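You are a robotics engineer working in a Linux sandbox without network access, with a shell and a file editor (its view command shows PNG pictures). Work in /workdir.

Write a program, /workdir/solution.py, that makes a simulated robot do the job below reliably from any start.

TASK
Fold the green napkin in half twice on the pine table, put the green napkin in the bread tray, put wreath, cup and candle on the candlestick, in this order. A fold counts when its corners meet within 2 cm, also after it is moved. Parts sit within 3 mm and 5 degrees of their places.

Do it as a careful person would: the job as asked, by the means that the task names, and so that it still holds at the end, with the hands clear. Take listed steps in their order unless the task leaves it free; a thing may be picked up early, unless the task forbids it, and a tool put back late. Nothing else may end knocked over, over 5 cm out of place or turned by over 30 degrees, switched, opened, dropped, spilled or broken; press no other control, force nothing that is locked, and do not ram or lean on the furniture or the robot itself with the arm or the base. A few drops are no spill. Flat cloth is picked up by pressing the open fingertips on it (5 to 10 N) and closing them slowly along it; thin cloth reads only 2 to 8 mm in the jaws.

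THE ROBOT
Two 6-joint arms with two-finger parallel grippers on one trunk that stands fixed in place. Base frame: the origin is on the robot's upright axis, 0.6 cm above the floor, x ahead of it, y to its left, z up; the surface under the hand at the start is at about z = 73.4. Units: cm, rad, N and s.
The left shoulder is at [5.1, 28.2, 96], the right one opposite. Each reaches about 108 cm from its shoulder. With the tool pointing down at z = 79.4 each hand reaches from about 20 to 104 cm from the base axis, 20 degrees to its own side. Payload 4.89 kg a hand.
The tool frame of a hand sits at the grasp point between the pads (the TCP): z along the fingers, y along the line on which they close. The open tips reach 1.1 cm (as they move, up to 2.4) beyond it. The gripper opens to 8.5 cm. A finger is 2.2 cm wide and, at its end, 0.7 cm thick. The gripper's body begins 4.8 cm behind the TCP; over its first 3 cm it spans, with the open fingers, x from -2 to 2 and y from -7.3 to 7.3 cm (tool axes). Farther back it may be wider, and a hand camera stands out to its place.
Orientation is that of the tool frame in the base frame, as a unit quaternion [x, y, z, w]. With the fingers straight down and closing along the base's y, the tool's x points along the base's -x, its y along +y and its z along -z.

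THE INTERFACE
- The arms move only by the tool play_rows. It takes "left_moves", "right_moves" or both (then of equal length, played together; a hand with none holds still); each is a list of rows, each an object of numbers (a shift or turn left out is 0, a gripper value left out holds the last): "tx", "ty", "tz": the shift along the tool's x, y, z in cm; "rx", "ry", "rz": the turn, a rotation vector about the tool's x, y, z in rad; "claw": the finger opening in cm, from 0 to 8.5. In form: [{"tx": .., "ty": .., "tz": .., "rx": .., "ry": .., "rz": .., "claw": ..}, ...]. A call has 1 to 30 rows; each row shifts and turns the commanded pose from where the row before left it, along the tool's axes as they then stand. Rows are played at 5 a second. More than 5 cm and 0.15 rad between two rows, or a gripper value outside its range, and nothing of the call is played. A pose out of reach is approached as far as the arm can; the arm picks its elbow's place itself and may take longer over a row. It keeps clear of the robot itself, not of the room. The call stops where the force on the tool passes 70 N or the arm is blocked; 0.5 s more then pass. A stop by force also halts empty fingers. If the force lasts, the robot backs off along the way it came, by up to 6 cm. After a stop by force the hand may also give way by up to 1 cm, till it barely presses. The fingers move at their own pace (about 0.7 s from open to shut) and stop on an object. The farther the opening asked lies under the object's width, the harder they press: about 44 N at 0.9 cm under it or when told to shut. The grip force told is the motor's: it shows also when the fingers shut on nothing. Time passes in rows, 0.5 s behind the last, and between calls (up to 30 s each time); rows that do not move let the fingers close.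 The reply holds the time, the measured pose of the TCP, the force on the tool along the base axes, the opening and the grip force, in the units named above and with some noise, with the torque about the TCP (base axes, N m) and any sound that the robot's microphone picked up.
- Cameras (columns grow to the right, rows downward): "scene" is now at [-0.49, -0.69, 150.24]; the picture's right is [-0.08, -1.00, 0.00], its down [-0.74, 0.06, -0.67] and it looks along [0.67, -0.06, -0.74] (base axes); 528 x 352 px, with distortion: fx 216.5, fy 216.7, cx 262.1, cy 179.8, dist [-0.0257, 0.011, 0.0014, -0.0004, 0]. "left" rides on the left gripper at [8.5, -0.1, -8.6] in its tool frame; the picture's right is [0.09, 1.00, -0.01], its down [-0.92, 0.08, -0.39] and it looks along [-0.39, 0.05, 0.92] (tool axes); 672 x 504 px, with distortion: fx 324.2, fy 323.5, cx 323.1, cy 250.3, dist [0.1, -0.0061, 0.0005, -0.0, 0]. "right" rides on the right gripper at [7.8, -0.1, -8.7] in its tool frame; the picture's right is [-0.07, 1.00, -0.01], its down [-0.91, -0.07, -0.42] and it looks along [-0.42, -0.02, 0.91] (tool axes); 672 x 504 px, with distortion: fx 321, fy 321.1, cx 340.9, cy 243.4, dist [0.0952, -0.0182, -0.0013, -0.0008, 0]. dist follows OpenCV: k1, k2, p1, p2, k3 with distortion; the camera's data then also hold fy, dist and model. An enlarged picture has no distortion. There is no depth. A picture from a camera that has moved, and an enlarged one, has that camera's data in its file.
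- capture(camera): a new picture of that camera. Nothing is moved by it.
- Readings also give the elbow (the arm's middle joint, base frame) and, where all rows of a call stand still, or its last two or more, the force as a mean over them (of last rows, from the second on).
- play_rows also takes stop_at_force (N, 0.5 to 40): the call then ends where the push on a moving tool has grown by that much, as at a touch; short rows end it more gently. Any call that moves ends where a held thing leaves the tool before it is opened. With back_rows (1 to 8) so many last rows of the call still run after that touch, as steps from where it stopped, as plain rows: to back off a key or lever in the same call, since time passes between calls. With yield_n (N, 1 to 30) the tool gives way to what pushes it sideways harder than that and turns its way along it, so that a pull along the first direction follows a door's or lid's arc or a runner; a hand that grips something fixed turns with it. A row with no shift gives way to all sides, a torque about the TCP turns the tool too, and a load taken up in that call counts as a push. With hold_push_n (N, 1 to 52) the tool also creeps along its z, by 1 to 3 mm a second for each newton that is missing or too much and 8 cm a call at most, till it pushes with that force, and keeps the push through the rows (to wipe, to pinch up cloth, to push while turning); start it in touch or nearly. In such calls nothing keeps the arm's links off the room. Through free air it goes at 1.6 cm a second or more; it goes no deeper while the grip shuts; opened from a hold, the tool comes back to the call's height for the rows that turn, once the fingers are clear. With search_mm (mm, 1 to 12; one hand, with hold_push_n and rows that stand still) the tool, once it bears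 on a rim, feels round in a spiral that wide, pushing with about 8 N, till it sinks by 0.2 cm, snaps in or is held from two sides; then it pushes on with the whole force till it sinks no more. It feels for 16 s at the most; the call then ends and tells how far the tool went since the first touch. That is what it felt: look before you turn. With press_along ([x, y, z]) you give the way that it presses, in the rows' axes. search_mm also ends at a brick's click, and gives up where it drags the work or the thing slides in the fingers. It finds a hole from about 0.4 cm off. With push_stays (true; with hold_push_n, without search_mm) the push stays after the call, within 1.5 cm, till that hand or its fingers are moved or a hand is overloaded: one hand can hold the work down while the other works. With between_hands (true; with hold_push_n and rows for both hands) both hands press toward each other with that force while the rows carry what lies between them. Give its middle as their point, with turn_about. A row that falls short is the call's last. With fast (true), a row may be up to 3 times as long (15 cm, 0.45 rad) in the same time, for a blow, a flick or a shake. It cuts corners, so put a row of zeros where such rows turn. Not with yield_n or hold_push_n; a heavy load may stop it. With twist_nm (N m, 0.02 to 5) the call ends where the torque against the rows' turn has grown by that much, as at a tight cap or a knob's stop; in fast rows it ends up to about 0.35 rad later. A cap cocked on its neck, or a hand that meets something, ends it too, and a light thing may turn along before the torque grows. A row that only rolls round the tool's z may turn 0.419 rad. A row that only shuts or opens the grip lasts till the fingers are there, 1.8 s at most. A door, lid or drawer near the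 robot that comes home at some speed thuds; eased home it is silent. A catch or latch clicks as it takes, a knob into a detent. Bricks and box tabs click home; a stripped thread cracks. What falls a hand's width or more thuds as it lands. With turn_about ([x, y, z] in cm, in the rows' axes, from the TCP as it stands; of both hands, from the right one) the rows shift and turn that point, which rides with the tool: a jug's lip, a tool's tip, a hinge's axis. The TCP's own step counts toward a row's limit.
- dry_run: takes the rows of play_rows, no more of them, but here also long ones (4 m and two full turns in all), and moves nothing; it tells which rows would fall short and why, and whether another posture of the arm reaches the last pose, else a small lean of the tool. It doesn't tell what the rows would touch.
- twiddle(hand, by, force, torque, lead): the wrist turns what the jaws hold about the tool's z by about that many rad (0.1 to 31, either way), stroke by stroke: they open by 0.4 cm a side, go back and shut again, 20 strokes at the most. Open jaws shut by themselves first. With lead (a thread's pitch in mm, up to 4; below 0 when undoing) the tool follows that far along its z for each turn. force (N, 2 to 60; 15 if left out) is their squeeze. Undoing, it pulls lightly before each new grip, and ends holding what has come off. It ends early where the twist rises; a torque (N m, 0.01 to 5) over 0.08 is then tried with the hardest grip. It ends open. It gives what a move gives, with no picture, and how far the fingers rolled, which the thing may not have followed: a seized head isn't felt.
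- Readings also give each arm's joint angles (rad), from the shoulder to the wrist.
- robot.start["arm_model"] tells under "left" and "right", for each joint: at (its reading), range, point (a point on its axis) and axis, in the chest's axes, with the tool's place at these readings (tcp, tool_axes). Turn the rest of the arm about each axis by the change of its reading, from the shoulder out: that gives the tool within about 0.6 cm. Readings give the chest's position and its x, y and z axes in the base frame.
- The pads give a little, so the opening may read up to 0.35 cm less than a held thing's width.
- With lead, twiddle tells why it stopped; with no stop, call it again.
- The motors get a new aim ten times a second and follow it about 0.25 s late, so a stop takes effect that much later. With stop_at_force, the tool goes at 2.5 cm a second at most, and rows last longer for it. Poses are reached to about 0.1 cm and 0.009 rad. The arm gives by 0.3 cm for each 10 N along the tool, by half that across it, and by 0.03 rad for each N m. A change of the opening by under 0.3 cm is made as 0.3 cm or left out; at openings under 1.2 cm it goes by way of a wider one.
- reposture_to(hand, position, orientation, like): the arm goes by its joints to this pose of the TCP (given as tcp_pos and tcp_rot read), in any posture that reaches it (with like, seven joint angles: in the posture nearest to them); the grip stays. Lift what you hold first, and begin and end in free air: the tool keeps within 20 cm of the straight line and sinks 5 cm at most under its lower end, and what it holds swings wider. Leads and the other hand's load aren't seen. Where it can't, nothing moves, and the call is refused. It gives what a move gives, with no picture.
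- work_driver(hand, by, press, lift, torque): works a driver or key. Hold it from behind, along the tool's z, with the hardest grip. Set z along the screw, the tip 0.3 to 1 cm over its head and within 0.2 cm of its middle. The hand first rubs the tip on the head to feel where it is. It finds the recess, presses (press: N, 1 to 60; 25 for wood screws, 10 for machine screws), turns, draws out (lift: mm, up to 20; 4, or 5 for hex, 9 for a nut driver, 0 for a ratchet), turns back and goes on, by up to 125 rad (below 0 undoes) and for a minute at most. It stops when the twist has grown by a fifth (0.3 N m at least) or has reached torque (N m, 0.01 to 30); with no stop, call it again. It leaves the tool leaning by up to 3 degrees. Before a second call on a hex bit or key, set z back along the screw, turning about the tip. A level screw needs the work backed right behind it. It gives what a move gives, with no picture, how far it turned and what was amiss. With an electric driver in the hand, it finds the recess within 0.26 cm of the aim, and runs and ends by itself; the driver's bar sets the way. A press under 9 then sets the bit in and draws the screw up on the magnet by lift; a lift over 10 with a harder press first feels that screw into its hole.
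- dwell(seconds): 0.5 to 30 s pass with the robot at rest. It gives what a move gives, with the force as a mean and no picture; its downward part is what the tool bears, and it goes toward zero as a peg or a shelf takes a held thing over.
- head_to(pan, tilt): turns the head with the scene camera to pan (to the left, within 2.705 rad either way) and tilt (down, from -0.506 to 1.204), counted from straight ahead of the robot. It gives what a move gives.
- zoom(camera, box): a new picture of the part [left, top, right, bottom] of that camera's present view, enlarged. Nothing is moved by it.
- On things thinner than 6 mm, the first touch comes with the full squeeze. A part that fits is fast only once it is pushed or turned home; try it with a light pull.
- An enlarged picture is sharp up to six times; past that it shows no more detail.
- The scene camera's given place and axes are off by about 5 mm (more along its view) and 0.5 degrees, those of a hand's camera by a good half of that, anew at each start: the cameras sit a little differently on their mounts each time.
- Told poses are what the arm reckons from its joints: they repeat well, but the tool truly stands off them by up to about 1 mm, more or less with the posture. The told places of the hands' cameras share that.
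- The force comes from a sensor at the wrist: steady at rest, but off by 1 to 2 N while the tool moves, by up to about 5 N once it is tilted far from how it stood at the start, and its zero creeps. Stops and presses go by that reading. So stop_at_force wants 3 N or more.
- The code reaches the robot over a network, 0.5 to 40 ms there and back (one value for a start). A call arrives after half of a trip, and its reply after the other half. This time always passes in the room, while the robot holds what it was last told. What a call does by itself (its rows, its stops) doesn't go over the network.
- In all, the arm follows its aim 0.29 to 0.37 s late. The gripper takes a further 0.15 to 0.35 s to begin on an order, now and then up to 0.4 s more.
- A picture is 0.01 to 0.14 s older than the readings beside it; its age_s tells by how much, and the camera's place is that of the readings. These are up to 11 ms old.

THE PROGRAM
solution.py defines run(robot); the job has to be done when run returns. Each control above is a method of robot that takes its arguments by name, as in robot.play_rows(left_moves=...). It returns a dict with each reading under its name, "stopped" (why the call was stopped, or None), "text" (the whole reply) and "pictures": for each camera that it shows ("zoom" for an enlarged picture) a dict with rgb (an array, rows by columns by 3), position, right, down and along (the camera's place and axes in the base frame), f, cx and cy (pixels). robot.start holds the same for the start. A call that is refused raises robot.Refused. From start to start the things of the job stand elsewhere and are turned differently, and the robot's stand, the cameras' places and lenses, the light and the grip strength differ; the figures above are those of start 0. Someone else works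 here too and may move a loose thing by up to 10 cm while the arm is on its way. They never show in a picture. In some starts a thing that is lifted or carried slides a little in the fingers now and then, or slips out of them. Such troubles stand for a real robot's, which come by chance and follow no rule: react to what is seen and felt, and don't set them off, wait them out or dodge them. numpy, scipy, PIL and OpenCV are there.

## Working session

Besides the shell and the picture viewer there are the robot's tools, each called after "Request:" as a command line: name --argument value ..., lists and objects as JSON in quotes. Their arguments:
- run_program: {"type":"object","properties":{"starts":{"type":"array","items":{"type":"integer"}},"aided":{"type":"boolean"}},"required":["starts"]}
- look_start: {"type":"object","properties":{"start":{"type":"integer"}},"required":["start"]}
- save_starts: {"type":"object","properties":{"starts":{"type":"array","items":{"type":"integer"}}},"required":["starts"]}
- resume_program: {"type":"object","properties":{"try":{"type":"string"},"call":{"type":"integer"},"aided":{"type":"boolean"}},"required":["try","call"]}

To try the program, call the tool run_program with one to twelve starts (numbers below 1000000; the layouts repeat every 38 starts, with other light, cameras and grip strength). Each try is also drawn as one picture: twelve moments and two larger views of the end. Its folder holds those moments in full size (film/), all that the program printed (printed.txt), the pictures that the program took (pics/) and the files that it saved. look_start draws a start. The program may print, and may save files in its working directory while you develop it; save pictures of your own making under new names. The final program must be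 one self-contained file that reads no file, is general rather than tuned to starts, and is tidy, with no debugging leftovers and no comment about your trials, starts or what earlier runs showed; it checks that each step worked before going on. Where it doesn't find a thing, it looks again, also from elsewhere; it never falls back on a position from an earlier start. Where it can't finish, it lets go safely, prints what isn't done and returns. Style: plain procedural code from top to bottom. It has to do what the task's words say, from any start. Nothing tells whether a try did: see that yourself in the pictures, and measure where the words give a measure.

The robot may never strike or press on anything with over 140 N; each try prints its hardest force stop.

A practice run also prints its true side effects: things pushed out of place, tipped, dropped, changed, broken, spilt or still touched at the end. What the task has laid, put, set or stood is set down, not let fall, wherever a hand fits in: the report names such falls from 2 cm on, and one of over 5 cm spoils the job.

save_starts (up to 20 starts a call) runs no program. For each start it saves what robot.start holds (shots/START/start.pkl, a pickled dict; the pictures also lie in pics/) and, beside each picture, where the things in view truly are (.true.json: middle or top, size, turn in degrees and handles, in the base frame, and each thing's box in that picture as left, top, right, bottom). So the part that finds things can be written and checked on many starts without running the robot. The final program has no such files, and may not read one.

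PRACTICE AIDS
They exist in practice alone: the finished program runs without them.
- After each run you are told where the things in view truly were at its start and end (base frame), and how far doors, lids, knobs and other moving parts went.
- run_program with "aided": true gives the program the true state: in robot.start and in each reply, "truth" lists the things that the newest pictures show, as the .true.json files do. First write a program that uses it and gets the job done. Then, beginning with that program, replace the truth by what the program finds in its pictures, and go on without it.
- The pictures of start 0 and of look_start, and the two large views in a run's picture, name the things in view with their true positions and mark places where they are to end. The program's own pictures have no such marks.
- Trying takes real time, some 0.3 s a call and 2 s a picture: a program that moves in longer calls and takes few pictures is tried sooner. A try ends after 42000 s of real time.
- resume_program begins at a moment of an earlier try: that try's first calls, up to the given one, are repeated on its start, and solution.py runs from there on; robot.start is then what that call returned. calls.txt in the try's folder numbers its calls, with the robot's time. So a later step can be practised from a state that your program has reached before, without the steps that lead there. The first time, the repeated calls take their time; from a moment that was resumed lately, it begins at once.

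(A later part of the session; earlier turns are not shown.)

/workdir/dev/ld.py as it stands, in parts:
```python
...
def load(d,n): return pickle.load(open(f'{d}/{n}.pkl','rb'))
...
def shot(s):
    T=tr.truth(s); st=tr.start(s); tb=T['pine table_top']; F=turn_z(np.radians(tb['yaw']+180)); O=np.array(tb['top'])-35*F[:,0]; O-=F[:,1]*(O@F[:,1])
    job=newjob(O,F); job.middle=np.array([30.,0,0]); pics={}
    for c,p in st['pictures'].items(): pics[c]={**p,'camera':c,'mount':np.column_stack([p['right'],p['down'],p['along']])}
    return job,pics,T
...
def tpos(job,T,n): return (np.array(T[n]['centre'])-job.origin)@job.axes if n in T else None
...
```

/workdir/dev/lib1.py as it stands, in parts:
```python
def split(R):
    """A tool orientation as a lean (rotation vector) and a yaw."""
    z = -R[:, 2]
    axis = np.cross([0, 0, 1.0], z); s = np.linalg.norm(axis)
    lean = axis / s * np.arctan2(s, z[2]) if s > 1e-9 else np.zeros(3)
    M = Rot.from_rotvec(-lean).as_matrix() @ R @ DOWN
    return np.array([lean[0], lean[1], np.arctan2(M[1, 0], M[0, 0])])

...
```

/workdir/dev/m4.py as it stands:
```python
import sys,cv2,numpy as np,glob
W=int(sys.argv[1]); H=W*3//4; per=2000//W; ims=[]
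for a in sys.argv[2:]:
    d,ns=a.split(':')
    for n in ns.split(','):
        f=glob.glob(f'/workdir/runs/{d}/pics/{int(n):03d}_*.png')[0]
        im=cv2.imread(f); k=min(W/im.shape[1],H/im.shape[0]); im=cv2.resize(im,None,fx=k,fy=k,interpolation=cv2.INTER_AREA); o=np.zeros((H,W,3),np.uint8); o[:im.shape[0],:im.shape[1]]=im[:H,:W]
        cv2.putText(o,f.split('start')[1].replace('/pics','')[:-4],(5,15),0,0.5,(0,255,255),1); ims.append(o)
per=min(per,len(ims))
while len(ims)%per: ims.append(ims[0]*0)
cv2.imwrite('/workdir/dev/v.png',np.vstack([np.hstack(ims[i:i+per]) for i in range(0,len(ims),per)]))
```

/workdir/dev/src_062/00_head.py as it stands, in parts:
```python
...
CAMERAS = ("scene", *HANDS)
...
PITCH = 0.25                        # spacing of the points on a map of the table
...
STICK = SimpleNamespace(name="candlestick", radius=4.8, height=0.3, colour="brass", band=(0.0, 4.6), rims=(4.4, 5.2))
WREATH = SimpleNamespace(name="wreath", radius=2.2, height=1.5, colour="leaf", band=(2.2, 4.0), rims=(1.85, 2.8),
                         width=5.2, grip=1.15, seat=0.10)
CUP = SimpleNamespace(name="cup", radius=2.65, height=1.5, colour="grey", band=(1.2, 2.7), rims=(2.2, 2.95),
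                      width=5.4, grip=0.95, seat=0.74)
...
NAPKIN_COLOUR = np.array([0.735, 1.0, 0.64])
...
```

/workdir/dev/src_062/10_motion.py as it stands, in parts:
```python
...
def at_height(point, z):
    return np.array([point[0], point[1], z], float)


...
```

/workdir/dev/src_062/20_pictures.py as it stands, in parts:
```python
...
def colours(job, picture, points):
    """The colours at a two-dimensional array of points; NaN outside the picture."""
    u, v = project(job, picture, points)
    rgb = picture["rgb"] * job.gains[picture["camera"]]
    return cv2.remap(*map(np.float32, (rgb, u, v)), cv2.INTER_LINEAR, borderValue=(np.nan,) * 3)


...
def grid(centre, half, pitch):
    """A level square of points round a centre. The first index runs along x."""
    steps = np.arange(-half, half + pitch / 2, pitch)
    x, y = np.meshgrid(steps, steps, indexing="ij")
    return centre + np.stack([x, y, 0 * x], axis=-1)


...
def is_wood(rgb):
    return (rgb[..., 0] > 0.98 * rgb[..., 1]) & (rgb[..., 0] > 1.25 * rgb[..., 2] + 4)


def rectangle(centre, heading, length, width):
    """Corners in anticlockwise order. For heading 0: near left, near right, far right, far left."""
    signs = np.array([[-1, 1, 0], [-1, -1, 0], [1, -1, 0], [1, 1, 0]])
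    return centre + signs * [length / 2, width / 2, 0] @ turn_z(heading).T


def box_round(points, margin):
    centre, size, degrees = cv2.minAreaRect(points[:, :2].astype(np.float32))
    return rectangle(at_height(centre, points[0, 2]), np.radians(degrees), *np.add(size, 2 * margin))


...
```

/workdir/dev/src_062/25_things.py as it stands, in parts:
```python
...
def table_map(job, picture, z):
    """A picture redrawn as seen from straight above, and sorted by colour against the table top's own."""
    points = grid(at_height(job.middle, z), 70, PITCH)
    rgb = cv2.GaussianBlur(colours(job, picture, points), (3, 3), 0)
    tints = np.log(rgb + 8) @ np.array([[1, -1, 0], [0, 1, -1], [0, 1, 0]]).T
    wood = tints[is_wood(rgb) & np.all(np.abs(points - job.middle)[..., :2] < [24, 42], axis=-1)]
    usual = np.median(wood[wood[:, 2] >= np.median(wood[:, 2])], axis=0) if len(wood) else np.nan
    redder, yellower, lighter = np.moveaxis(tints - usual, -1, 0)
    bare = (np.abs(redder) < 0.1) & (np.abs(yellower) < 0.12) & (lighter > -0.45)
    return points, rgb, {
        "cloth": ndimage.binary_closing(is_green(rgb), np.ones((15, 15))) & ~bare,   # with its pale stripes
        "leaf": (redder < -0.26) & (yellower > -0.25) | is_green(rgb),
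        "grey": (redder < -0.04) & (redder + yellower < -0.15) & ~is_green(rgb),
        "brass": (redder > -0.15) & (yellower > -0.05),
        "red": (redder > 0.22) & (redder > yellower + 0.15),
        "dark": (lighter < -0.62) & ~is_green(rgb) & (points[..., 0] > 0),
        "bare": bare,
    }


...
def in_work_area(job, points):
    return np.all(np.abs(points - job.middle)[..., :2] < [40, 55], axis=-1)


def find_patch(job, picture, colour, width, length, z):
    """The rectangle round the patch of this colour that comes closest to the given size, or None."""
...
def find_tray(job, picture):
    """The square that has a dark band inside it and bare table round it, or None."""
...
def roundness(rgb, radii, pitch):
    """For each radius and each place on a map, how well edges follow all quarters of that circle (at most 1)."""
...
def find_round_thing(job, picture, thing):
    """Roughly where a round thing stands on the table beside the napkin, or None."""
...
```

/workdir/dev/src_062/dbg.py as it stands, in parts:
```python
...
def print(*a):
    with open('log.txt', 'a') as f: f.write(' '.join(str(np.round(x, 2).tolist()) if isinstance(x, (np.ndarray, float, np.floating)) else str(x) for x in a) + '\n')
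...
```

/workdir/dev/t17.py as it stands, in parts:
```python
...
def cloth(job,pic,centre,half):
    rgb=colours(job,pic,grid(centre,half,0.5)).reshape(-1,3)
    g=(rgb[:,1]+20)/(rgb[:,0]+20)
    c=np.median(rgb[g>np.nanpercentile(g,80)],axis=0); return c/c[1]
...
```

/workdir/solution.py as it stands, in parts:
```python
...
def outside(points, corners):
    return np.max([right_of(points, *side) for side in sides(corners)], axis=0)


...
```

View /workdir/dev/v.png

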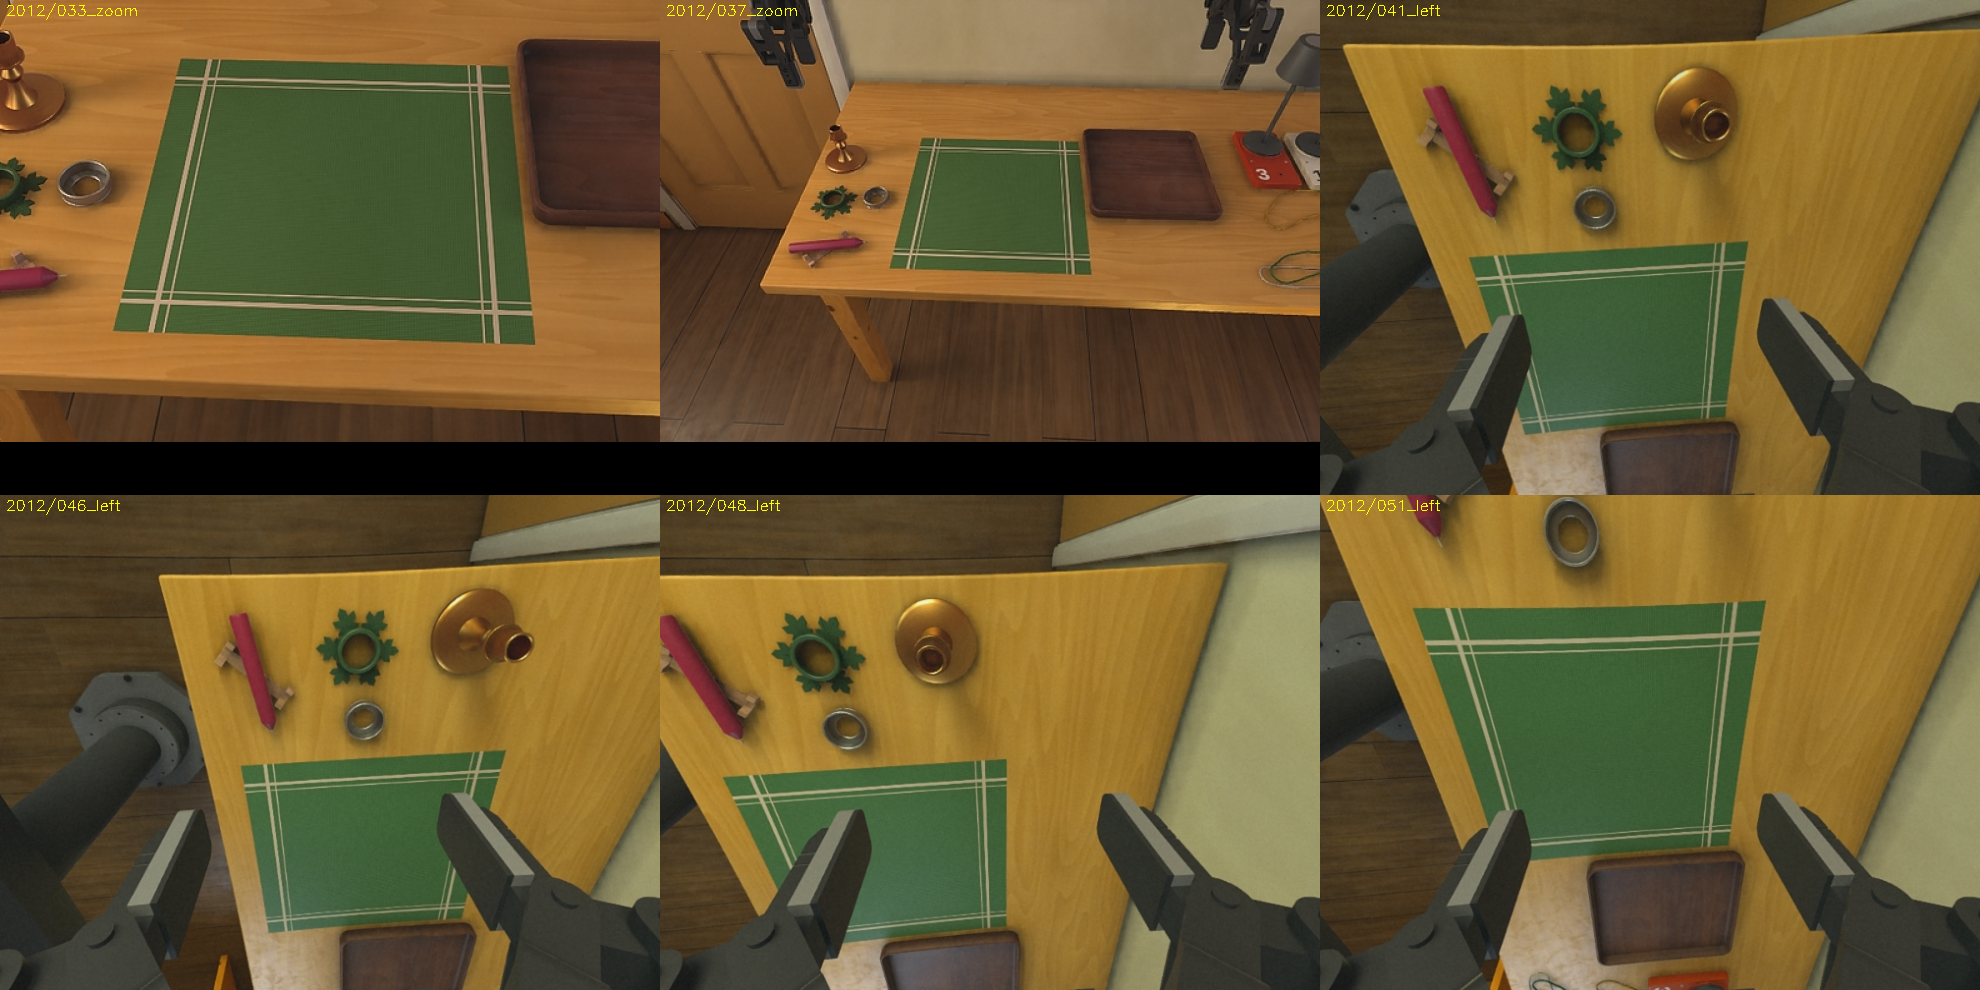

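```bash
cd /workdir/dev; cat src/30_survey.py
```

```text
# ---------------------------------------------------------------- finding the napkin

def hem_points(job, picture, start, end, spread):
    """Points near a line at which green cloth gives way to wood."""
    points = profiles(start, end, np.arange(-spread - 0.4, spread + 1.2, 0.04))[1:-1]
    found = []
    for row, rgb in zip(points, cv2.blur(np.nan_to_num(colours(job, picture, points)), (3, 1))):
        green = np.lib.stride_tricks.sliding_window_view(is_green(rgb), 36)
        for first in np.flatnonzero(green[:, :8].all(axis=1) & ~green[:, 8] & ~green[:, 14:].any(axis=1))[:1]:
            tint = rgb[first:first + 24] @ [-1, 1, 0]
            if is_wood(rgb[first + 23]):
                found.append(row[first + np.argmin(tint > (tint[0] + tint[-1]) / 2)])
    found, eye = np.reshape(found, (-1, 3)), camera_pose(job, picture)[0]
    return found[eye[2] > 0.55 * np.linalg.norm(found - eye, axis=1)]


def warped(corners, shifts):
    """An outline with each corner shifted on the table by its own two numbers."""
    return corners + np.pad(shifts.reshape(4, 2), ((0, 0), (0, 1)))


def track_outline(job, corners, from_x=1.0):
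    """Fits an expected outline of the cloth to the hems that all three cameras show. None if it doesn't lie about there."""
    centre = corners.mean(axis=0)
    pictures = [look(job, "scene", centre + 1.3 * (corners - centre)), *(look(job, hand) for hand in HANDS)]

    def outline(values):
        return warped(moved(corners, centre, values[2] / 20, at_height(values, 0)), values[3:])

    def misfit(values):
        errors = [np.arcsinh(right_of(points, *side) / 0.2) for points, side in zip(hems, sides(outline(values)))]
        return np.concatenate([values[:3] / 10, values[3:] / 0.25, *errors])

    values = np.zeros(11)
    for spread in (3, 1.5, 0.7):
        hems = [np.vstack([hem_points(job, picture, *side, spread) for picture in pictures])
                for side in sides(outline(values))]
        hems = [points[points[:, 0] > from_x] for points in hems]
        values = least_squares(misfit, values).x
    counts = np.reshape([len(points) for points in hems], (2, 2))
    job.dbg = counts.ravel()  #DBG
    return outline(values) if counts.sum(axis=0).min() >= 12 else None


def find_napkin(job):
    """Updates the napkin's outline, and looks for it afresh if it isn't where it was. Its corners keep their order."""
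    found = track_outline(job, job.napkin)
    if found is None:
        print("  lost", job.dbg)  #DBG
        shape = job.napkin - job.napkin.mean(axis=0)
        patch = search(job, "napkin", CLOTH_VIEWS, find_patch, "cloth", *np.sort(side_lengths(shape)[:2]), 0.1)
        patch = max((np.roll(patch, k, axis=0) for k in range(4)),
                    key=lambda box: np.sum(box * shape) - 20 * np.abs(side_lengths(box) - side_lengths(shape)).sum())
        turn = heading_of(patch[1] - patch[0]) - heading_of(shape[1] - shape[0])
        found = track_outline(job, moved(shape, 0, turn, patch.mean(axis=0)))
    if found is None:
        raise RuntimeError("the napkin does not lie flat on the table")
    job.napkin = found


# ---------------------------------------------------------------- survey

def balance_colours(job):
    """Takes out each camera's colour cast, judging by the greenest part of the work area, which is the napkin."""
    for camera in CAMERAS:
        rgb = colours(job, look(job, camera), grid(job.middle, 30, 0.5)).reshape(-1, 3)
        rgb = rgb[np.isfinite(rgb).all(axis=1)] + 1
        greenness = (rgb[:, 1] + 20) / (rgb[:, 0] + 20)
        cloth = np.median(rgb[greenness >= np.percentile(greenness, 80)], axis=0)
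        job.gains[camera] = np.clip(NAPKIN_COLOUR * cloth[1] / cloth, 0.78, 1.28)


def calibrate(job, pictures, corners, spread):
    """Finds the errors of the camera mounts that make all pictures agree on the flat napkin's outline."""
    leeway = np.concatenate([np.repeat([0.5, 0.009] if camera == "scene" else [0.3, 0.005], 3) for camera in CAMERAS])
    sightings = []
    for picture in pictures:
        place, axes = camera_pose(job, picture)
        for side, (start, end) in enumerate(sides(corners)):
            sightings.append((picture, side, (hem_points(job, picture, start, end, spread) - place) @ axes))

    def misfit(values):
        job.mount_error = dict(zip(CAMERAS, values[8:].reshape(-1, 6)))
        outline = sides(warped(corners, values[:8]))
        errors = [values[8:] / leeway]
        for picture, side, rays in sightings:
            place, axes = camera_pose(job, picture)
            rays = rays @ axes.T
            off = right_of(place + rays * (corners[0, 2] - place[2]) / rays[:, 2:], *outline[side])
            errors.append(np.arcsinh(off / 0.2))
        return np.concatenate(errors)

    values = least_squares(misfit, np.zeros(8 + len(leeway)), x_scale=np.concatenate([np.ones(8), leeway])).x
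    misfit(values)
    job.dbg = misfit(values)[18:] * 0.2  #DBG
    return warped(corners, values[:8])


def find_table_edge(job, pictures, corners):
    """A point on the table's near edge and the heading across it: the line that all pictures show in one place."""
    middle = at_height(corners.mean(axis=0), 0)
    offsets = np.arange(15, 50, 0.05)
    best = (0, None, None)
    for heading in np.arange(-0.3, 0.3, 0.003):
        points = profiles(middle - 36 * along(heading - np.pi / 2), middle + 36 * along(heading - np.pi / 2), offsets, 48)
        bare = outside(points, corners)[:, 2:-2] > 0.4
        steps = []
        for picture in pictures:
            rgb = np.log(colours(job, picture, points) + 10)
            steps.append(np.where(bare, np.minimum(np.abs(rgb[:, 4:] - rgb[:, :-4]).sum(axis=2), 1), np.nan))
        score = np.nansum(steps, axis=(0, 1)) / (np.isfinite(steps).sum(axis=(0, 1)) + 20)
        if score.max() > best[0]:
            best = (score.max(), middle - offsets[2 + np.argmax(score)] * along(heading), heading)
    return best[1:]


def find_open_napkin(job):
    return search(job, "napkin", CLOTH_VIEWS, find_patch, "cloth", NAPKIN_WIDTH, NAPKIN_WIDTH, 0.1)


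def measure_napkin(job):
    """Looks at the napkin from all sides and feels its height. Returns its outline and the hands' pictures, or None."""
    centre, pictures = find_open_napkin(job).mean(axis=0), []
    for x, y, z, yaw, roll, lean in [(-6, 18, 24, 0.5, 0, 0), (2, 19, 15, -0.8, -0.5, 0), (-8, 20, 15, -2.5, 0, -0.6),
                                     (-16, 20, 22, -1.57, 0, 0), (-13, 12, 7, -1.57, 0, 0)]:
        move(job, {hand: tips_at(centre + [x, y * side, z], turn_y(lean) @ turn_x(roll * side) @ turn_z(yaw * side) @ DOWN)
                   for hand, side in SIDE.items()}, claw=8.5)
        pictures += [look(job, hand) for hand in HANDS]
    shift(job, ["left"], -4 * UP, step=1, claw=5)
    touched = shift(job, ["left"], -5.8 * UP, step=0.2, stop_at_force=4)
    height = pose(job, "left")[0][2] - tip_reach(5) - 0.1
    corners = find_open_napkin(job)
    print("  survey", touched is not None, corners.mean(axis=0) - centre, height)  #DBG
    if not touched or np.linalg.norm(corners.mean(axis=0) - centre) > 0.6:
        return None
    job.origin = job.origin + height * UP
    overview = look(job, "scene", circle(centre, 31))
    for spread in (4.5, 3, 1, 0.6):
        corners = calibrate(job, [*pictures, overview], corners, spread)
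    print("calib", len(job.dbg), job.dbg.std(), side_lengths(corners), np.array(list(job.gains.values()))[:, ::2])  #DBG
    return (corners, pictures) if np.ptp(side_lengths(corners)) < 2 else None


def survey(job):
    """Calibrates the cameras on the flat napkin and sets up the table frame."""
    job.now = job.robot.head_to(pan=0, tilt=0.85)
    balance_colours(job)
    measured = measure_napkin(job) or measure_napkin(job) or measure_napkin(job)
    if not measured:
        raise RuntimeError("the napkin could not be measured")
    corners, pictures = measured
    point, heading = find_table_edge(job, pictures, corners)
    origin = (point @ along(heading) - 0.2) * along(heading)
    job.origin, job.axes = job.origin + origin, turn_z(heading)
    corners = (corners - origin) @ job.axes
    job.napkin = np.roll(corners, -np.argmax(corners @ [-1, 1, 0]), axis=0)
    job.middle = np.array([28, job.napkin[:, 1].mean(), 0])
    place, axes = pose(job, "left")
    job.left_camera = (camera_pose(job, look(job, "left"))[0] - place) @ axes
```

```bash
cd /workdir/dev; cat tr.py; ls ../shots | wc -l; cat ../runs/076_start2012/pics/037_zoom.json; echo; cat > t37.py <<'E'
from ld import *
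import json
from PIL import Image
def runpic(run,n,cam=None):
    f=glob.glob(f'/workdir/runs/{run}/pics/{n:03d}_*.png')[0]; J=json.load(open(f[:-4]+'.json'))
    p={k:(np.array(v) if isinstance(v,list) else v) for k,v in J.items()}; p['rgb']=np.array(Image.open(f).convert('RGB')); p['camera']=cam or f[:-4].split('_')[-1]; p['mount']=np.column_stack([p['right'],p['down'],p['along']]); return p
if __name__=='__main__':
    job,_,T=shot(2012%38); job.origin[2]=74.25; job.gains=dict.fromkeys(CAMERAS,1.0); job.wreathed=False; job.napkin=rectangle(tpos(job,T,'green napkin'),0,40,40)
    s=tpos(job,T,'brass candlestick')
    for n,c in ((37,'scene'),(41,'left'),(46,'left'),(48,'left')):
        p=runpic('076_start2012',n,c); pts,rgb,m=table_map(job,p,0.3); d=np.linalg.norm((pts-s)[...,:2],axis=-1)
        t=np.log(rgb+8)@np.array([[1,-1,0],[0,1,-1],[0,1,0]]).T
        sc=roundness(rgb,4.8*np.array([.93,1,1.07]),PITCH).max(0)
        print(n,'round',sc[d<2].max().round(2),'else',(sc*in_work_area(job,pts))[d>3].max().round(2),'brass share',m['brass'][d<4.4].mean().round(2),'tint',np.nanmedian(t[d<4],0)-np.nanmedian(t[m['bare']],0),'wood',np.nanmedian(t[m['bare']],0))
E
python3 t37.py
```

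```text
import json,pickle
def truth(s):
    out={}
    for c in ['scene','left','right']:
        for t in json.load(open(f'/workdir/shots/{s}/pics/000_{c}.true.json'))['things']:
            n=t['name']+('_top' if 'top' in t else '')
            out.setdefault(n,t)
    return out
def start(s): return pickle.load(open(f'/workdir/shots/{s}/start.pkl','rb'))
62
{"position": [-0.56, -0.0, 150.11], "right": [-0.0005, -1.0, 0.0], "down": [-0.7522, 0.0004, -0.659], "along": [0.659, -0.0003, -0.7522], "f": 363.3, "cx": 276.1, "cy": 168.3, "age_s": 0.074}
37 round 0.65 else 0.35 brass share 0.2 tint [ 0.1  -0.11 -0.43] wood [0.39 0.66 4.72]
41 round 0.54 else 0.4 brass share 0.13 tint [ 0.13 -0.25 -0.58] wood [0.26 0.89 4.79]
46 round 0.53 else 0.4 brass share 0.08 tint [ 0.14 -0.2  -0.55] wood [0.26 0.89 4.87]
48 round 0.62 else 0.38 brass share 0.13 tint [ 0.11 -0.21 -0.5 ] wood [0.26 0.87 4.86]
```

Request:
save_starts --starts '[910001,910002,910003,910004,910005,910006,910007,910008,910009,910010,910011,910012,910013,910014,910015,910016,910017,910018,910019,910020]'

```text
shots/910001: start.pkl, pics/000_scene.true.json, pics/000_right.true.json, pics/000_left.true.json
shots/910002: start.pkl, pics/000_scene.true.json, pics/000_right.true.json, pics/000_left.true.json
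shots/910003: start.pkl, pics/000_scene.true.json, pics/000_right.true.json, pics/000_left.true.json
shots/910004: start.pkl, pics/000_scene.true.json, pics/000_right.true.json, pics/000_left.true.json
shots/910005: start.pkl, pics/000_scene.true.json, pics/000_right.true.json, pics/000_left.true.json
shots/910006: start.pkl, pics/000_scene.true.json, pics/000_right.true.json, pics/000_left.true.json
shots/910007: start.pkl, pics/000_scene.true.json, pics/000_right.true.json, pics/000_left.true.json
shots/910008: start.pkl, pics/000_scene.true.json, pics/000_right.true.json, pics/000_left.true.json
shots/910009: start.pkl, pics/000_scene.true.json, pics/000_right.true.json, pics/000_left.true.json
shots/910010: start.pkl, pics/000_scene.true.json, pics/000_right.true.json, pics/000_left.true.json
shots/910011: start.pkl, pics/000_scene.true.json, pics/000_right.true.json, pics/000_left.true.json
shots/910012: start.pkl, pics/000_scene.true.json, pics/000_right.true.json, pics/000_left.true.json
shots/910013: start.pkl, pics/000_scene.true.json, pics/000_right.true.json, pics/000_left.true.json
shots/910014: start.pkl, pics/000_scene.true.json, pics/000_right.true.json, pics/000_left.true.json
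shots/910015: start.pkl, pics/000_scene.true.json, pics/000_right.true.json, pics/000_left.true.json
shots/910016: start.pkl, pics/000_scene.true.json, pics/000_right.true.json, pics/000_left.true.json
shots/910017: start.pkl, pics/000_scene.true.json, pics/000_right.true.json, pics/000_left.true.json
shots/910018: start.pkl, pics/000_scene.true.json, pics/000_right.true.json, pics/000_left.true.json
shots/910019: start.pkl, pics/000_scene.true.json, pics/000_right.true.json, pics/000_left.true.json
shots/910020: start.pkl, pics/000_scene.true.json, pics/000_right.true.json, pics/000_left.true.json
```

Request:
save_starts --starts '[910021,910022,910023,910024,910025,910026,910027,910028,910029,910030,910031,910032,910033,910034,910035,910036,910037,910038,910039,910040]'

```text
shots/910021: start.pkl, pics/000_scene.true.json, pics/000_right.true.json, pics/000_left.true.json
shots/910022: start.pkl, pics/000_scene.true.json, pics/000_right.true.json, pics/000_left.true.json
shots/910023: start.pkl, pics/000_scene.true.json, pics/000_right.true.json, pics/000_left.true.json
shots/910024: start.pkl, pics/000_scene.true.json, pics/000_right.true.json, pics/000_left.true.json
shots/910025: start.pkl, pics/000_scene.true.json, pics/000_right.true.json, pics/000_left.true.json
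shots/910026: start.pkl, pics/000_scene.true.json, pics/000_right.true.json, pics/000_left.true.json
shots/910027: start.pkl, pics/000_scene.true.json, pics/000_right.true.json, pics/000_left.true.json
shots/910028: start.pkl, pics/000_scene.true.json, pics/000_right.true.json, pics/000_left.true.json
shots/910029: start.pkl, pics/000_scene.true.json, pics/000_right.true.json, pics/000_left.true.json
shots/910030: start.pkl, pics/000_scene.true.json, pics/000_right.true.json, pics/000_left.true.json
shots/910031: start.pkl, pics/000_scene.true.json, pics/000_right.true.json, pics/000_left.true.json
shots/910032: start.pkl, pics/000_scene.true.json, pics/000_right.true.json, pics/000_left.true.json
shots/910033: start.pkl, pics/000_scene.true.json, pics/000_right.true.json, pics/000_left.true.json
shots/910034: start.pkl, pics/000_scene.true.json, pics/000_right.true.json, pics/000_left.true.json
shots/910035: start.pkl, pics/000_scene.true.json, pics/000_right.true.json, pics/000_left.true.json
shots/910036: start.pkl, pics/000_scene.true.json, pics/000_right.true.json, pics/000_left.true.json
shots/910037: start.pkl, pics/000_scene.true.json, pics/000_right.true.json, pics/000_left.true.json
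shots/910038: start.pkl, pics/000_scene.true.json, pics/000_right.true.json, pics/000_left.true.json
shots/910039: start.pkl, pics/000_scene.true.json, pics/000_right.true.json, pics/000_left.true.json
shots/910040: start.pkl, pics/000_scene.true.json, pics/000_right.true.json, pics/000_left.true.json
```

Request:
save_starts --starts '[910041,910042,910043,910044,910045,910046,910047,910048,910049,910050,910051,910052,910053,910054,910055,910056,910057,910058,910059,2012]'

```text
shots/910041: start.pkl, pics/000_scene.true.json, pics/000_right.true.json, pics/000_left.true.json
shots/910042: start.pkl, pics/000_scene.true.json, pics/000_right.true.json, pics/000_left.true.json
shots/910043: start.pkl, pics/000_scene.true.json, pics/000_right.true.json, pics/000_left.true.json
shots/910044: start.pkl, pics/000_scene.true.json, pics/000_right.true.json, pics/000_left.true.json
shots/910045: start.pkl, pics/000_scene.true.json, pics/000_right.true.json, pics/000_left.true.json
shots/910046: start.pkl, pics/000_scene.true.json, pics/000_right.true.json, pics/000_left.true.json
shots/910047: start.pkl, pics/000_scene.true.json, pics/000_right.true.json, pics/000_left.true.json
shots/910048: start.pkl, pics/000_scene.true.json, pics/000_right.true.json, pics/000_left.true.json
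shots/910049: start.pkl, pics/000_scene.true.json, pics/000_right.true.json, pics/000_left.true.json
shots/910050: start.pkl, pics/000_scene.true.json, pics/000_right.true.json, pics/000_left.true.json
shots/910051: start.pkl, pics/000_scene.true.json, pics/000_right.true.json, pics/000_left.true.json
shots/910052: start.pkl, pics/000_scene.true.json, pics/000_right.true.json, pics/000_left.true.json
shots/910053: start.pkl, pics/000_scene.true.json, pics/000_right.true.json, pics/000_left.true.json
shots/910054: start.pkl, pics/000_scene.true.json, pics/000_right.true.json, pics/000_left.true.json
shots/910055: start.pkl, pics/000_scene.true.json, pics/000_right.true.json, pics/000_left.true.json
shots/910056: start.pkl, pics/000_scene.true.json, pics/000_right.true.json, pics/000_left.true.json
shots/910057: start.pkl, pics/000_scene.true.json, pics/000_right.true.json, pics/000_left.true.json
shots/910058: start.pkl, pics/000_scene.true.json, pics/000_right.true.json, pics/000_left.true.json
shots/910059: start.pkl, pics/000_scene.true.json, pics/000_right.true.json, pics/000_left.true.json
shots/2012: start.pkl, pics/000_scene.true.json, pics/000_right.true.json, pics/000_left.true.json
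```

```bash
cd /workdir; ls shots | wc -l; nproc; df -h . | tail -1
```

```text
122
2
/dev/vda        252G   21G   61G  26% /
```

```bash
cd /workdir/dev; cat > t38.py <<'E'
from ld import *
from multiprocessing import Pool
def gains(job,p):
    job.gains=dict.fromkeys(CAMERAS,1.0); mid=(np.array([65,0,job.origin[2]])-job.origin)@job.axes
    rgb = colours(job, p, grid(mid, 30, 0.5)).reshape(-1, 3); rgb = rgb[np.isfinite(rgb).all(axis=1)] + 1
    g = (rgb[:, 1] + 20) / (rgb[:, 0] + 20); cloth = np.median(rgb[g >= np.percentile(g, 80)], axis=0)
    job.gains[p['camera']]=np.clip(NAPKIN_COLOUR * cloth[1] / cloth, 0.78, 1.28)
def one(s):
    job,pics,T=shot(s); out={}
    n=tpos(job,T,'green napkin'); job.middle=np.array([28,n[1],0])
    for c in CAMERAS:
        p=pics[c]; gains(job,p); R=out[c]={}
        pts,rgb,m=table_map(job,p,0.3); t=np.log(rgb+8)@np.array([[1,-1,0],[0,1,-1],[0,1,0]]).T
        if not m['bare'].any(): continue
        R['wood']=np.nanmedian(t[m['bare']],0); R['gain']=job.gains[c]
        for name,z,r0,r1,key in (('brass candlestick',0.3,0,4,'brass'),('leaf wreath',1,2.1,3.5,'leaf'),('drip cup',1.2,1.6,2.4,'grey'),('red candle',1.4,0,0.6,'red'),('bread tray',1,0,11,'dark'),('green napkin',0,0,12,'cloth')):
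            q=tpos(job,T,name)
            if q is None: continue
            pts,rgb,m=table_map(job,p,z); t=np.log(rgb+8)@np.array([[1,-1,0],[0,1,-1],[0,1,0]]).T
            d=np.linalg.norm((pts-q)[...,:2],axis=-1); k=(d>=r0)&(d<=r1)
            if not k.any() or np.isnan(t[k]).any(): continue
            R[key]=(m[key][k].mean(),np.median(t[k],0)-R['wood'],is_wood(rgb)[k].mean())
    return s,out
if __name__=='__main__':
    S=sorted(int(s) for s in os.listdir('/workdir/shots') if s.isdigit())
    pickle.dump(dict(Pool(2).map(one,S)),open('col.pkl','wb'))
E
time python3 t38.py; cat > t39.py <<'E'
from ld import *
D=pickle.load(open('col.pkl','rb'))
for c in CAMERAS:
    W={s:o[c]['wood'] for s,o in D.items() if 'wood' in o[c]}; A=np.array(list(W.values())); K=list(W)
    print(c,len(K),'wood pct',np.percentile(A,[0,5,50,95,100],axis=0).T.round(2).tolist(),'ext',[(K[A[:,i].argmin()],K[A[:,i].argmax()]) for i in range(3)], '2012',W[2012])
    for key in ('brass','leaf','grey','red','dark','cloth'):
        L=sorted((o[c][key][0],s) for s,o in D.items() if key in o[c])
        if len(L)<20: continue
        A=np.array([D[s][c][key][1] for _,s in L])
        print('  ',key,len(L),'share pct',np.percentile([l[0] for l in L],[5,20,50]),'low',[(s,round(float(v),2)) for v,s in L[:5]],'tint',np.percentile(A,[2,50,98],axis=0).T.round(2).tolist(), np.percentile([D[s][c][key][2] for _,s in L],[0,5,50,95,100]) if key in('brass','leaf') else '')
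E
python3 t39.py
```

```text
scene 122 wood pct [[0.17, 0.23, 0.3, 0.37, 0.41], [0.18, 0.29, 0.44, 0.67, 0.77], [4.46, 4.52, 4.67, 4.87, 5.0]] ext [(910036, 25), (23, 49), (910030, 910034)] 2012 [0.35 0.52 4.7 ]
   brass 122 share pct [0.84 0.97 1.  ] low [(2012, 0.19), (910056, 0.2), (19, 0.36), (910048, 0.77), (910039, 0.79)] tint [[-0.06, 0.03, 0.15], [-0.02, 0.3, 0.7], [-0.43, -0.22, -0.07]] [0.64 1.   1.   1.   1.  ]
   leaf 122 share pct [0.39 0.52 0.65] low [(26, 0.22), (910052, 0.3), (13, 0.31), (910012, 0.34), (900012, 0.34)] tint [[-0.45, -0.33, -0.17], [-0.18, -0.0, 0.12], [-0.52, -0.31, -0.06]] [0.11 0.21 0.44 0.71 0.81]
   grey 122 share pct [0.49 0.68 0.87] low [(52, 0.37), (23, 0.44), (910020, 0.45), (910052, 0.45), (910005, 0.45)] tint [[-0.2, -0.11, -0.05], [-0.42, -0.17, -0.05], [-0.39, -0.23, 0.02]] 
   red 122 share pct [0.17 0.84 1.  ] low [(52, 0.0), (900002, 0.0), (900010, 0.0), (910012, 0.0), (910021, 0.0)] tint [[0.06, 0.43, 0.72], [-0.74, -0.27, 0.05], [-0.87, -0.51, 0.03]] 
   dark 111 share pct [0.82 0.98 1.  ] low [(910030, 0.7), (900012, 0.71), (910035, 0.78), (910032, 0.78), (900010, 0.81)] tint [[-0.09, 0.01, 0.11], [-0.53, -0.24, -0.03], [-0.89, -0.74, -0.56]] 
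   cloth 122 share pct [1. 1. 1.] low [(26, 0.93), (910012, 0.97), (0, 1.0), (1, 1.0), (2, 1.0)] tint [[-0.67, -0.57, -0.48], [-0.32, -0.04, 0.18], [-0.29, -0.12, 0.04]] 
left 122 wood pct [[0.14, 0.21, 0.3, 0.4, 0.44], [0.19, 0.31, 0.49, 0.69, 0.78], [4.54, 4.59, 4.76, 4.93, 5.02]] ext [(910018, 900019), (23, 910007), (32, 0)] 2012 [0.4  0.73 4.81]
   brass 122 share pct [0.45 0.93 0.99] low [(910038, 0.0), (2012, 0.02), (910056, 0.07), (910046, 0.21), (910055, 0.3)] tint [[-0.23, 0.02, 0.15], [-0.37, 0.26, 0.71], [-0.62, -0.32, -0.15]] [0.33 0.75 1.   1.   1.  ]
   leaf 103 share pct [0.7  0.77 0.8 ] low [(910007, 0.56), (2012, 0.58), (910034, 0.67), (910053, 0.69), (910047, 0.7)] tint [[-0.59, -0.48, -0.39], [-0.25, -0.02, 0.11], [-0.54, -0.36, -0.15]] [0.1  0.15 0.23 0.32 0.38]
   grey 118 share pct [0.83 0.91 0.96] low [(37, 0.8), (910038, 0.8), (12, 0.81), (910053, 0.81), (34, 0.82)] tint [[-0.28, -0.19, -0.11], [-0.53, -0.27, -0.11], [-0.57, -0.31, -0.11]] 
   red 69 share pct [1. 1. 1.] low [(21, 0.83), (900012, 0.89), (910053, 0.89), (0, 1.0), (4, 1.0)] tint [[0.45, 0.71, 0.96], [-1.01, -0.46, 0.02], [-1.09, -0.83, -0.57]] 
right 122 wood pct [[0.17, 0.21, 0.29, 0.38, 0.45], [0.22, 0.29, 0.43, 0.64, 0.82], [4.46, 4.55, 4.75, 4.9, 5.13]] ext [(910018, 900019), (23, 910047), (910013, 15)] 2012 [0.34 0.6  4.91]
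   brass 47 share pct [0.17 0.93 0.99] low [(23, 0.0), (910047, 0.0), (17, 0.1), (910056, 0.34), (910017, 0.55)] tint [[-0.31, 0.04, 0.16], [-0.28, 0.28, 0.84], [-0.71, -0.25, -0.13]] [0.   0.26 1.   1.   1.  ]
   grey 32 share pct [0.75 0.8  0.9 ] low [(90, 0.6), (910046, 0.74), (910017, 0.75), (910011, 0.77), (910009, 0.78)] tint [[-0.25, -0.18, -0.1], [-0.5, -0.23, -0.09], [-0.51, -0.34, -0.16]] 
   dark 46 share pct [0.58 0.87 0.97] low [(910059, 0.14), (900010, 0.3), (32, 0.56), (87, 0.66), (900001, 0.72)] tint [[-0.13, 0.02, 0.12], [-0.5, -0.23, -0.02], [-0.92, -0.76, -0.54]] 
   cloth 101 share pct [0.89 1.   1.  ] low [(29, 0.81), (26, 0.81), (910012, 0.86), (900005, 0.87), (0, 0.88)] tint [[-0.68, -0.57, -0.48], [-0.3, -0.03, 0.16], [-0.28, -0.11, 0.06]] 
real	1m57.925s
user	3m33.959s
sys	0m8.191s
```

```bash
cd /workdir/dev; sed -i 's/"brass": (redder > -0.15) & (yellower > -0.05),/"brass": (redder > -0.15) \& is_wood(rgb),/' src/25_things.py; grep -n '"brass":' src/25_things.py; cat > t40.py <<'E'
from t38 import *
from t37 import runpic
def detect(job,p,T):
    R={}; job.wreathed=False
    job.napkin=box_round((np.array(T['green napkin']['own_corners'])-job.origin)@job.axes,0); job.socket=tpos(job,T,'brass candlestick')
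    def err(f,n): return None if f is None else round(float(np.linalg.norm((np.reshape(f,(-1,3)).mean(0)-tpos(job,T,n))[:2])),1)
    for th,n in ((STICK,'brass candlestick'),(WREATH,'leaf wreath'),(CUP,'drip cup')): R[th.name]=err(find_round_thing(job,p,th),n)
    R['candle']=err(find_patch(job,p,'red',2.3,13.8,1.4),'red candle')
    R['tray']=err(find_tray(job,p),'bread tray'); R['ts']=round(float(job.dbg),2)
    R['napkin']=err(find_patch(job,p,'cloth',40,40,0.1),'green napkin')
    return R
def one(s):
    if isinstance(s,str):
        job,pics,T=shot(int(s.split('start')[1])%38)
        Z=[f for f in sorted(glob.glob(f'/workdir/runs/{s}/pics/*_zoom.png'))]
        p=runpic(s,int(os.path.basename(Z[0])[:3]),'scene')
    else:
        job,pics,T=shot(s); p=pics['scene']
    job.middle=np.array([28,tpos(job,T,'green napkin')[1],0]); gains(job,p)
    try: return s,detect(job,p,T)
    except Exception as e: return s,None
if __name__=='__main__':
    S=sorted(int(s) for s in os.listdir('/workdir/shots') if s.isdigit() and int(s)>2000)
    S+=[os.path.basename(d) for d in glob.glob('/workdir/runs/0[4-7]*_start[12]???') if os.path.exists(d+'/pics/007_zoom.png')]
    D=dict(Pool(2).map(one,S)); pickle.dump(D,open('det.pkl','wb'))
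    for kind in (int,str):
        E={s:r for s,r in D.items() if isinstance(s,kind) and r}; print(kind,len(E))
        for k in ('candlestick','wreath','cup','candle','tray','napkin'):
            print('  ',k,'none',[s for s,r in E.items() if r[k] is None][:14],sum(r[k] is None for r in E.values()),'wrong',[(s,r[k]) for s,r in E.items() if r[k] and r[k]>3.5])
        print('   tray scores',sorted((r['ts'],s) for s,r in E.items() if r['tray'] is not None)[:6])
E
time python3 t40.py
```

```text
18:        "brass": (redder > -0.15) & is_wood(rgb),
<class 'int'> 74
   candlestick none [910039, 910048, 910056] 3 wrong []
   wreath none [2012, 900002, 900004, 900011, 900017, 900018, 910003, 910004, 910005, 910010, 910012, 910014, 910018, 910024] 22 wrong []
   cup none [900005, 900017, 900020, 910001, 910002, 910003, 910012, 910035, 910036, 910043, 910052, 910055] 12 wrong [(2012, 9.1), (910005, 8.7), (910006, 21.8), (910020, 9.9), (910028, 16.3), (910030, 9.7), (910033, 67.4), (910040, 16.5)]
   candle none [900002, 910009] 2 wrong []
   tray none [910037] 1 wrong []
   napkin none [] 0 wrong []
   tray scores [(0.94, 910058), (1.07, 910022), (1.09, 900007), (1.09, 910014), (1.09, 910056), (1.1, 2012)]
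<class 'str'> 90
   candlestick none [] 0 wrong [('054_start1937', 54.8)]
   wreath none ['046_start1917'] 1 wrong []
   cup none [] 0 wrong [('054_start1958', 21.0)]
   candle none ['048_start1919', '046_start1919'] 2 wrong []
   tray none [] 0 wrong [('076_start2020', 3.6)]
   napkin none [] 0 wrong []
   tray scores [(1.12, '076_start2020'), (1.15, '057_start1980'), (1.2, '054_start1951'), (1.2, '057_start1977'), (1.2, '062_start2001'), (1.2, '076_start2012')]
real	2m21.975s
user	4m26.580s
sys	0m10.896s
```

```bash
cd /workdir/dev; cmp ../solution.py final_076.py && echo solution-is-076; cat > t41.py <<'E'
from t38 import *
from t37 import runpic
def one(s):
    job,pics,T=shot(int(s.split('start')[1])%38)
    Z=sorted(glob.glob(f'/workdir/runs/{s}/pics/*_zoom.png')); p=runpic(s,int(os.path.basename(Z[0])[:3]),'scene')
    job.middle=np.array([28,tpos(job,T,'green napkin')[1],0]); gains(job,p)
    nap=box_round((np.array(T['green napkin']['own_corners'])-job.origin)@job.axes,0); q=tpos(job,T,'brass candlestick')
    pts,rgb,m=table_map(job,p,0.3); t=np.log(rgb+8)@np.array([[1,-1,0],[0,1,-1],[0,1,0]]).T; r,y,l=np.moveaxis(t-np.nanmedian(t[m['bare']],0),-1,0)
    band=np.linalg.norm(grid(np.zeros(3),5,PITCH),axis=-1)<=4.6; d=np.linalg.norm((pts-q)[...,:2],axis=-1)
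    R=roundness(rgb,4.8*np.array([.93,1,1.07]),PITCH).max(0)*in_work_area(job,pts)*(outside(pts,nap)>1); out={}
    for k,mask in dict(old=(r>-.15)&(y>-.05),new=m['brass'],nb=m['brass']&~m['bare']).items():
        sc=R*fftconvolve(mask,band/band.sum(),'same'); out[k]=(round(float(sc[d<3].max()),2),round(float(sc[d>4].max()),2),pts[d>4][sc[d>4].argmax()][:2].round(0).tolist())
    return s,out
if __name__=='__main__':
    S=[os.path.basename(d) for d in glob.glob('/workdir/runs/0[4-7]*_start*') if os.path.exists(d+'/pics/007_zoom.png')]
    S=list({s.split('start')[1]:s for s in sorted(S)}.values())
    D=dict(Pool(2).map(one,S)); print(len(D))
    for k in ('old','new','nb'):
        print(k,'true low',sorted((o[k][0],s[9:]) for s,o in D.items())[:6]); print('   margin low',[(s[9:],o[k]) for s,o in sorted(D.items(),key=lambda a:a[1][k][0]-a[1][k][1])[:5]])
E
time python3 t41.py; python3 m4.py 900 '054_start1937:7'
```

```text
solution-is-076
128
old true low [(0.14, '2012'), (0.26, '1937'), (0.29, '74'), (0.31, '1921'), (0.31, '2020'), (0.31, '61')]
   margin low [('2012', (0.14, 0.24, [3.0, 46.0])), ('1937', (0.26, 0.3, [4.0, 28.0])), ('1984', (0.38, 0.38, [44.0, 31.0])), ('74', (0.29, 0.28, [40.0, 46.0])), ('1921', (0.31, 0.26, [4.0, 45.0]))]
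new true low [(0.26, '1937'), (0.3, '74'), (0.31, '61'), (0.32, '2020'), (0.36, '1921'), (0.36, '77')]
   margin low [('1937', (0.26, 0.35, [4.0, 28.0])), ('1984', (0.38, 0.38, [44.0, 31.0])), ('74', (0.3, 0.29, [5.0, 48.0])), ('1921', (0.36, 0.35, [21.0, 33.0])), ('2020', (0.32, 0.25, [20.0, 12.0]))]
nb true low [(0.08, '77'), (0.14, '1937'), (0.15, '1920'), (0.19, '61'), (0.23, '2001'), (0.24, '1901')]
   margin low [('77', (0.08, 0.23, [-4.0, 10.0])), ('1937', (0.14, 0.2, [-6.0, 9.0])), ('1920', (0.15, 0.18, [35.0, 31.0])), ('2001', (0.23, 0.24, [-3.0, 12.0])), ('1984', (0.37, 0.37, [44.0, 31.0]))]
real	0m19.153s
user	0m33.724s
sys	0m3.203s
```

View /workdir/dev/v.png

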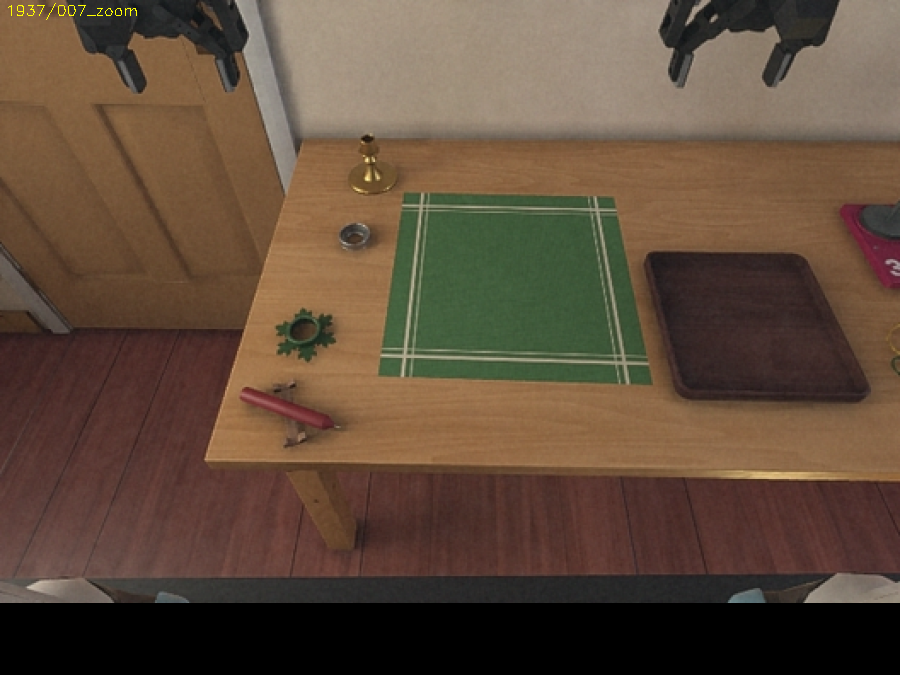

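```bash
cd /workdir/dev; python3 - <<'E'
s=open('t41.py').read()
s=s.replace("nb=m['brass']&~m['bare']).items():\n        sc=R*fftconvolve(mask,band/band.sum(),'same');","nb=m['brass']).items():\n        G=ndimage.morphological_gradient(np.log(np.nan_to_num(rgb[...,1])+8),13); out['g']=(round(float(G[d<1].min()),2),0)\n        sc=R*fftconvolve(mask,band/band.sum(),'same')*((G>0.3) if k=='nb' else 1);")
s=s.replace("for k in ('old','new','nb'):","for k in ('nb','g'):")
s+="    print('false high',sorted(((o['nb'][1],s[9:],o['nb'][2]) for s,o in D.items()),reverse=True)[:8])\n"
open('t42.py','w').write(s)
E
python3 t42.py; cat > t43.py <<'E'
from t38 import *
def one(s):
    job,pics,T=shot(s); job.middle=np.array([28,tpos(job,T,'green napkin')[1],0]); q=tpos(job,T,'brass candlestick'); out=[]
    for c in ('scene','left'):
        p=pics[c]; gains(job,p); pts=grid(at_height(q,0.3),6,PITCH); rgb=cv2.GaussianBlur(colours(job,p,pts),(3,3),0)
        G=ndimage.morphological_gradient(np.log(np.nan_to_num(rgb[...,1])+8),13); out.append(round(float(G[24,24]),2))
    return out,s
L=[one(int(s)) for s in os.listdir('/workdir/shots') if s.isdigit()]
for i in (0,1): print(sorted((o[i],s) for o,s in L)[:8])
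E
python3 t43.py
```

```text
128
nb true low [(0.26, '1937'), (0.3, '74'), (0.31, '61'), (0.32, '2020'), (0.36, '1921'), (0.36, '77')]
   margin low [('1937', (0.26, 0.3, [4.0, 28.0])), ('1984', (0.38, 0.38, [44.0, 31.0])), ('74', (0.3, 0.29, [40.0, 46.0])), ('1921', (0.36, 0.35, [21.0, 33.0])), ('2020', (0.32, 0.25, [20.0, 12.0]))]
g true low [(0.3, '1988'), (0.33, '1915'), (0.33, '74'), (0.39, '1928'), (0.39, '1943'), (0.46, '1936')]
   margin low [('1988', (0.3, 0)), ('74', (0.33, 0)), ('1915', (0.33, 0)), ('1928', (0.39, 0)), ('1943', (0.39, 0))]
false high [(0.39, '1957', [26.0, 14.0]), (0.38, '1984', [44.0, 31.0]), (0.36, '67', [5.0, 32.0]), (0.36, '52', [52.0, 36.0]), (0.35, '2018', [35.0, 38.0]), (0.35, '1921', [21.0, 33.0]), (0.35, '1916', [32.0, 35.0]), (0.34, '57', [28.0, 14.0])]
[(0.24, 910021), (0.47, 52), (0.48, 910020), (0.49, 28), (0.52, 910006), (0.55, 13), (0.55, 23), (0.63, 910041)]
[(0.56, 910046), (0.68, 910055), (0.71, 910028), (0.74, 910038), (0.82, 6), (0.84, 910039), (0.85, 87), (0.85, 910045)]
```

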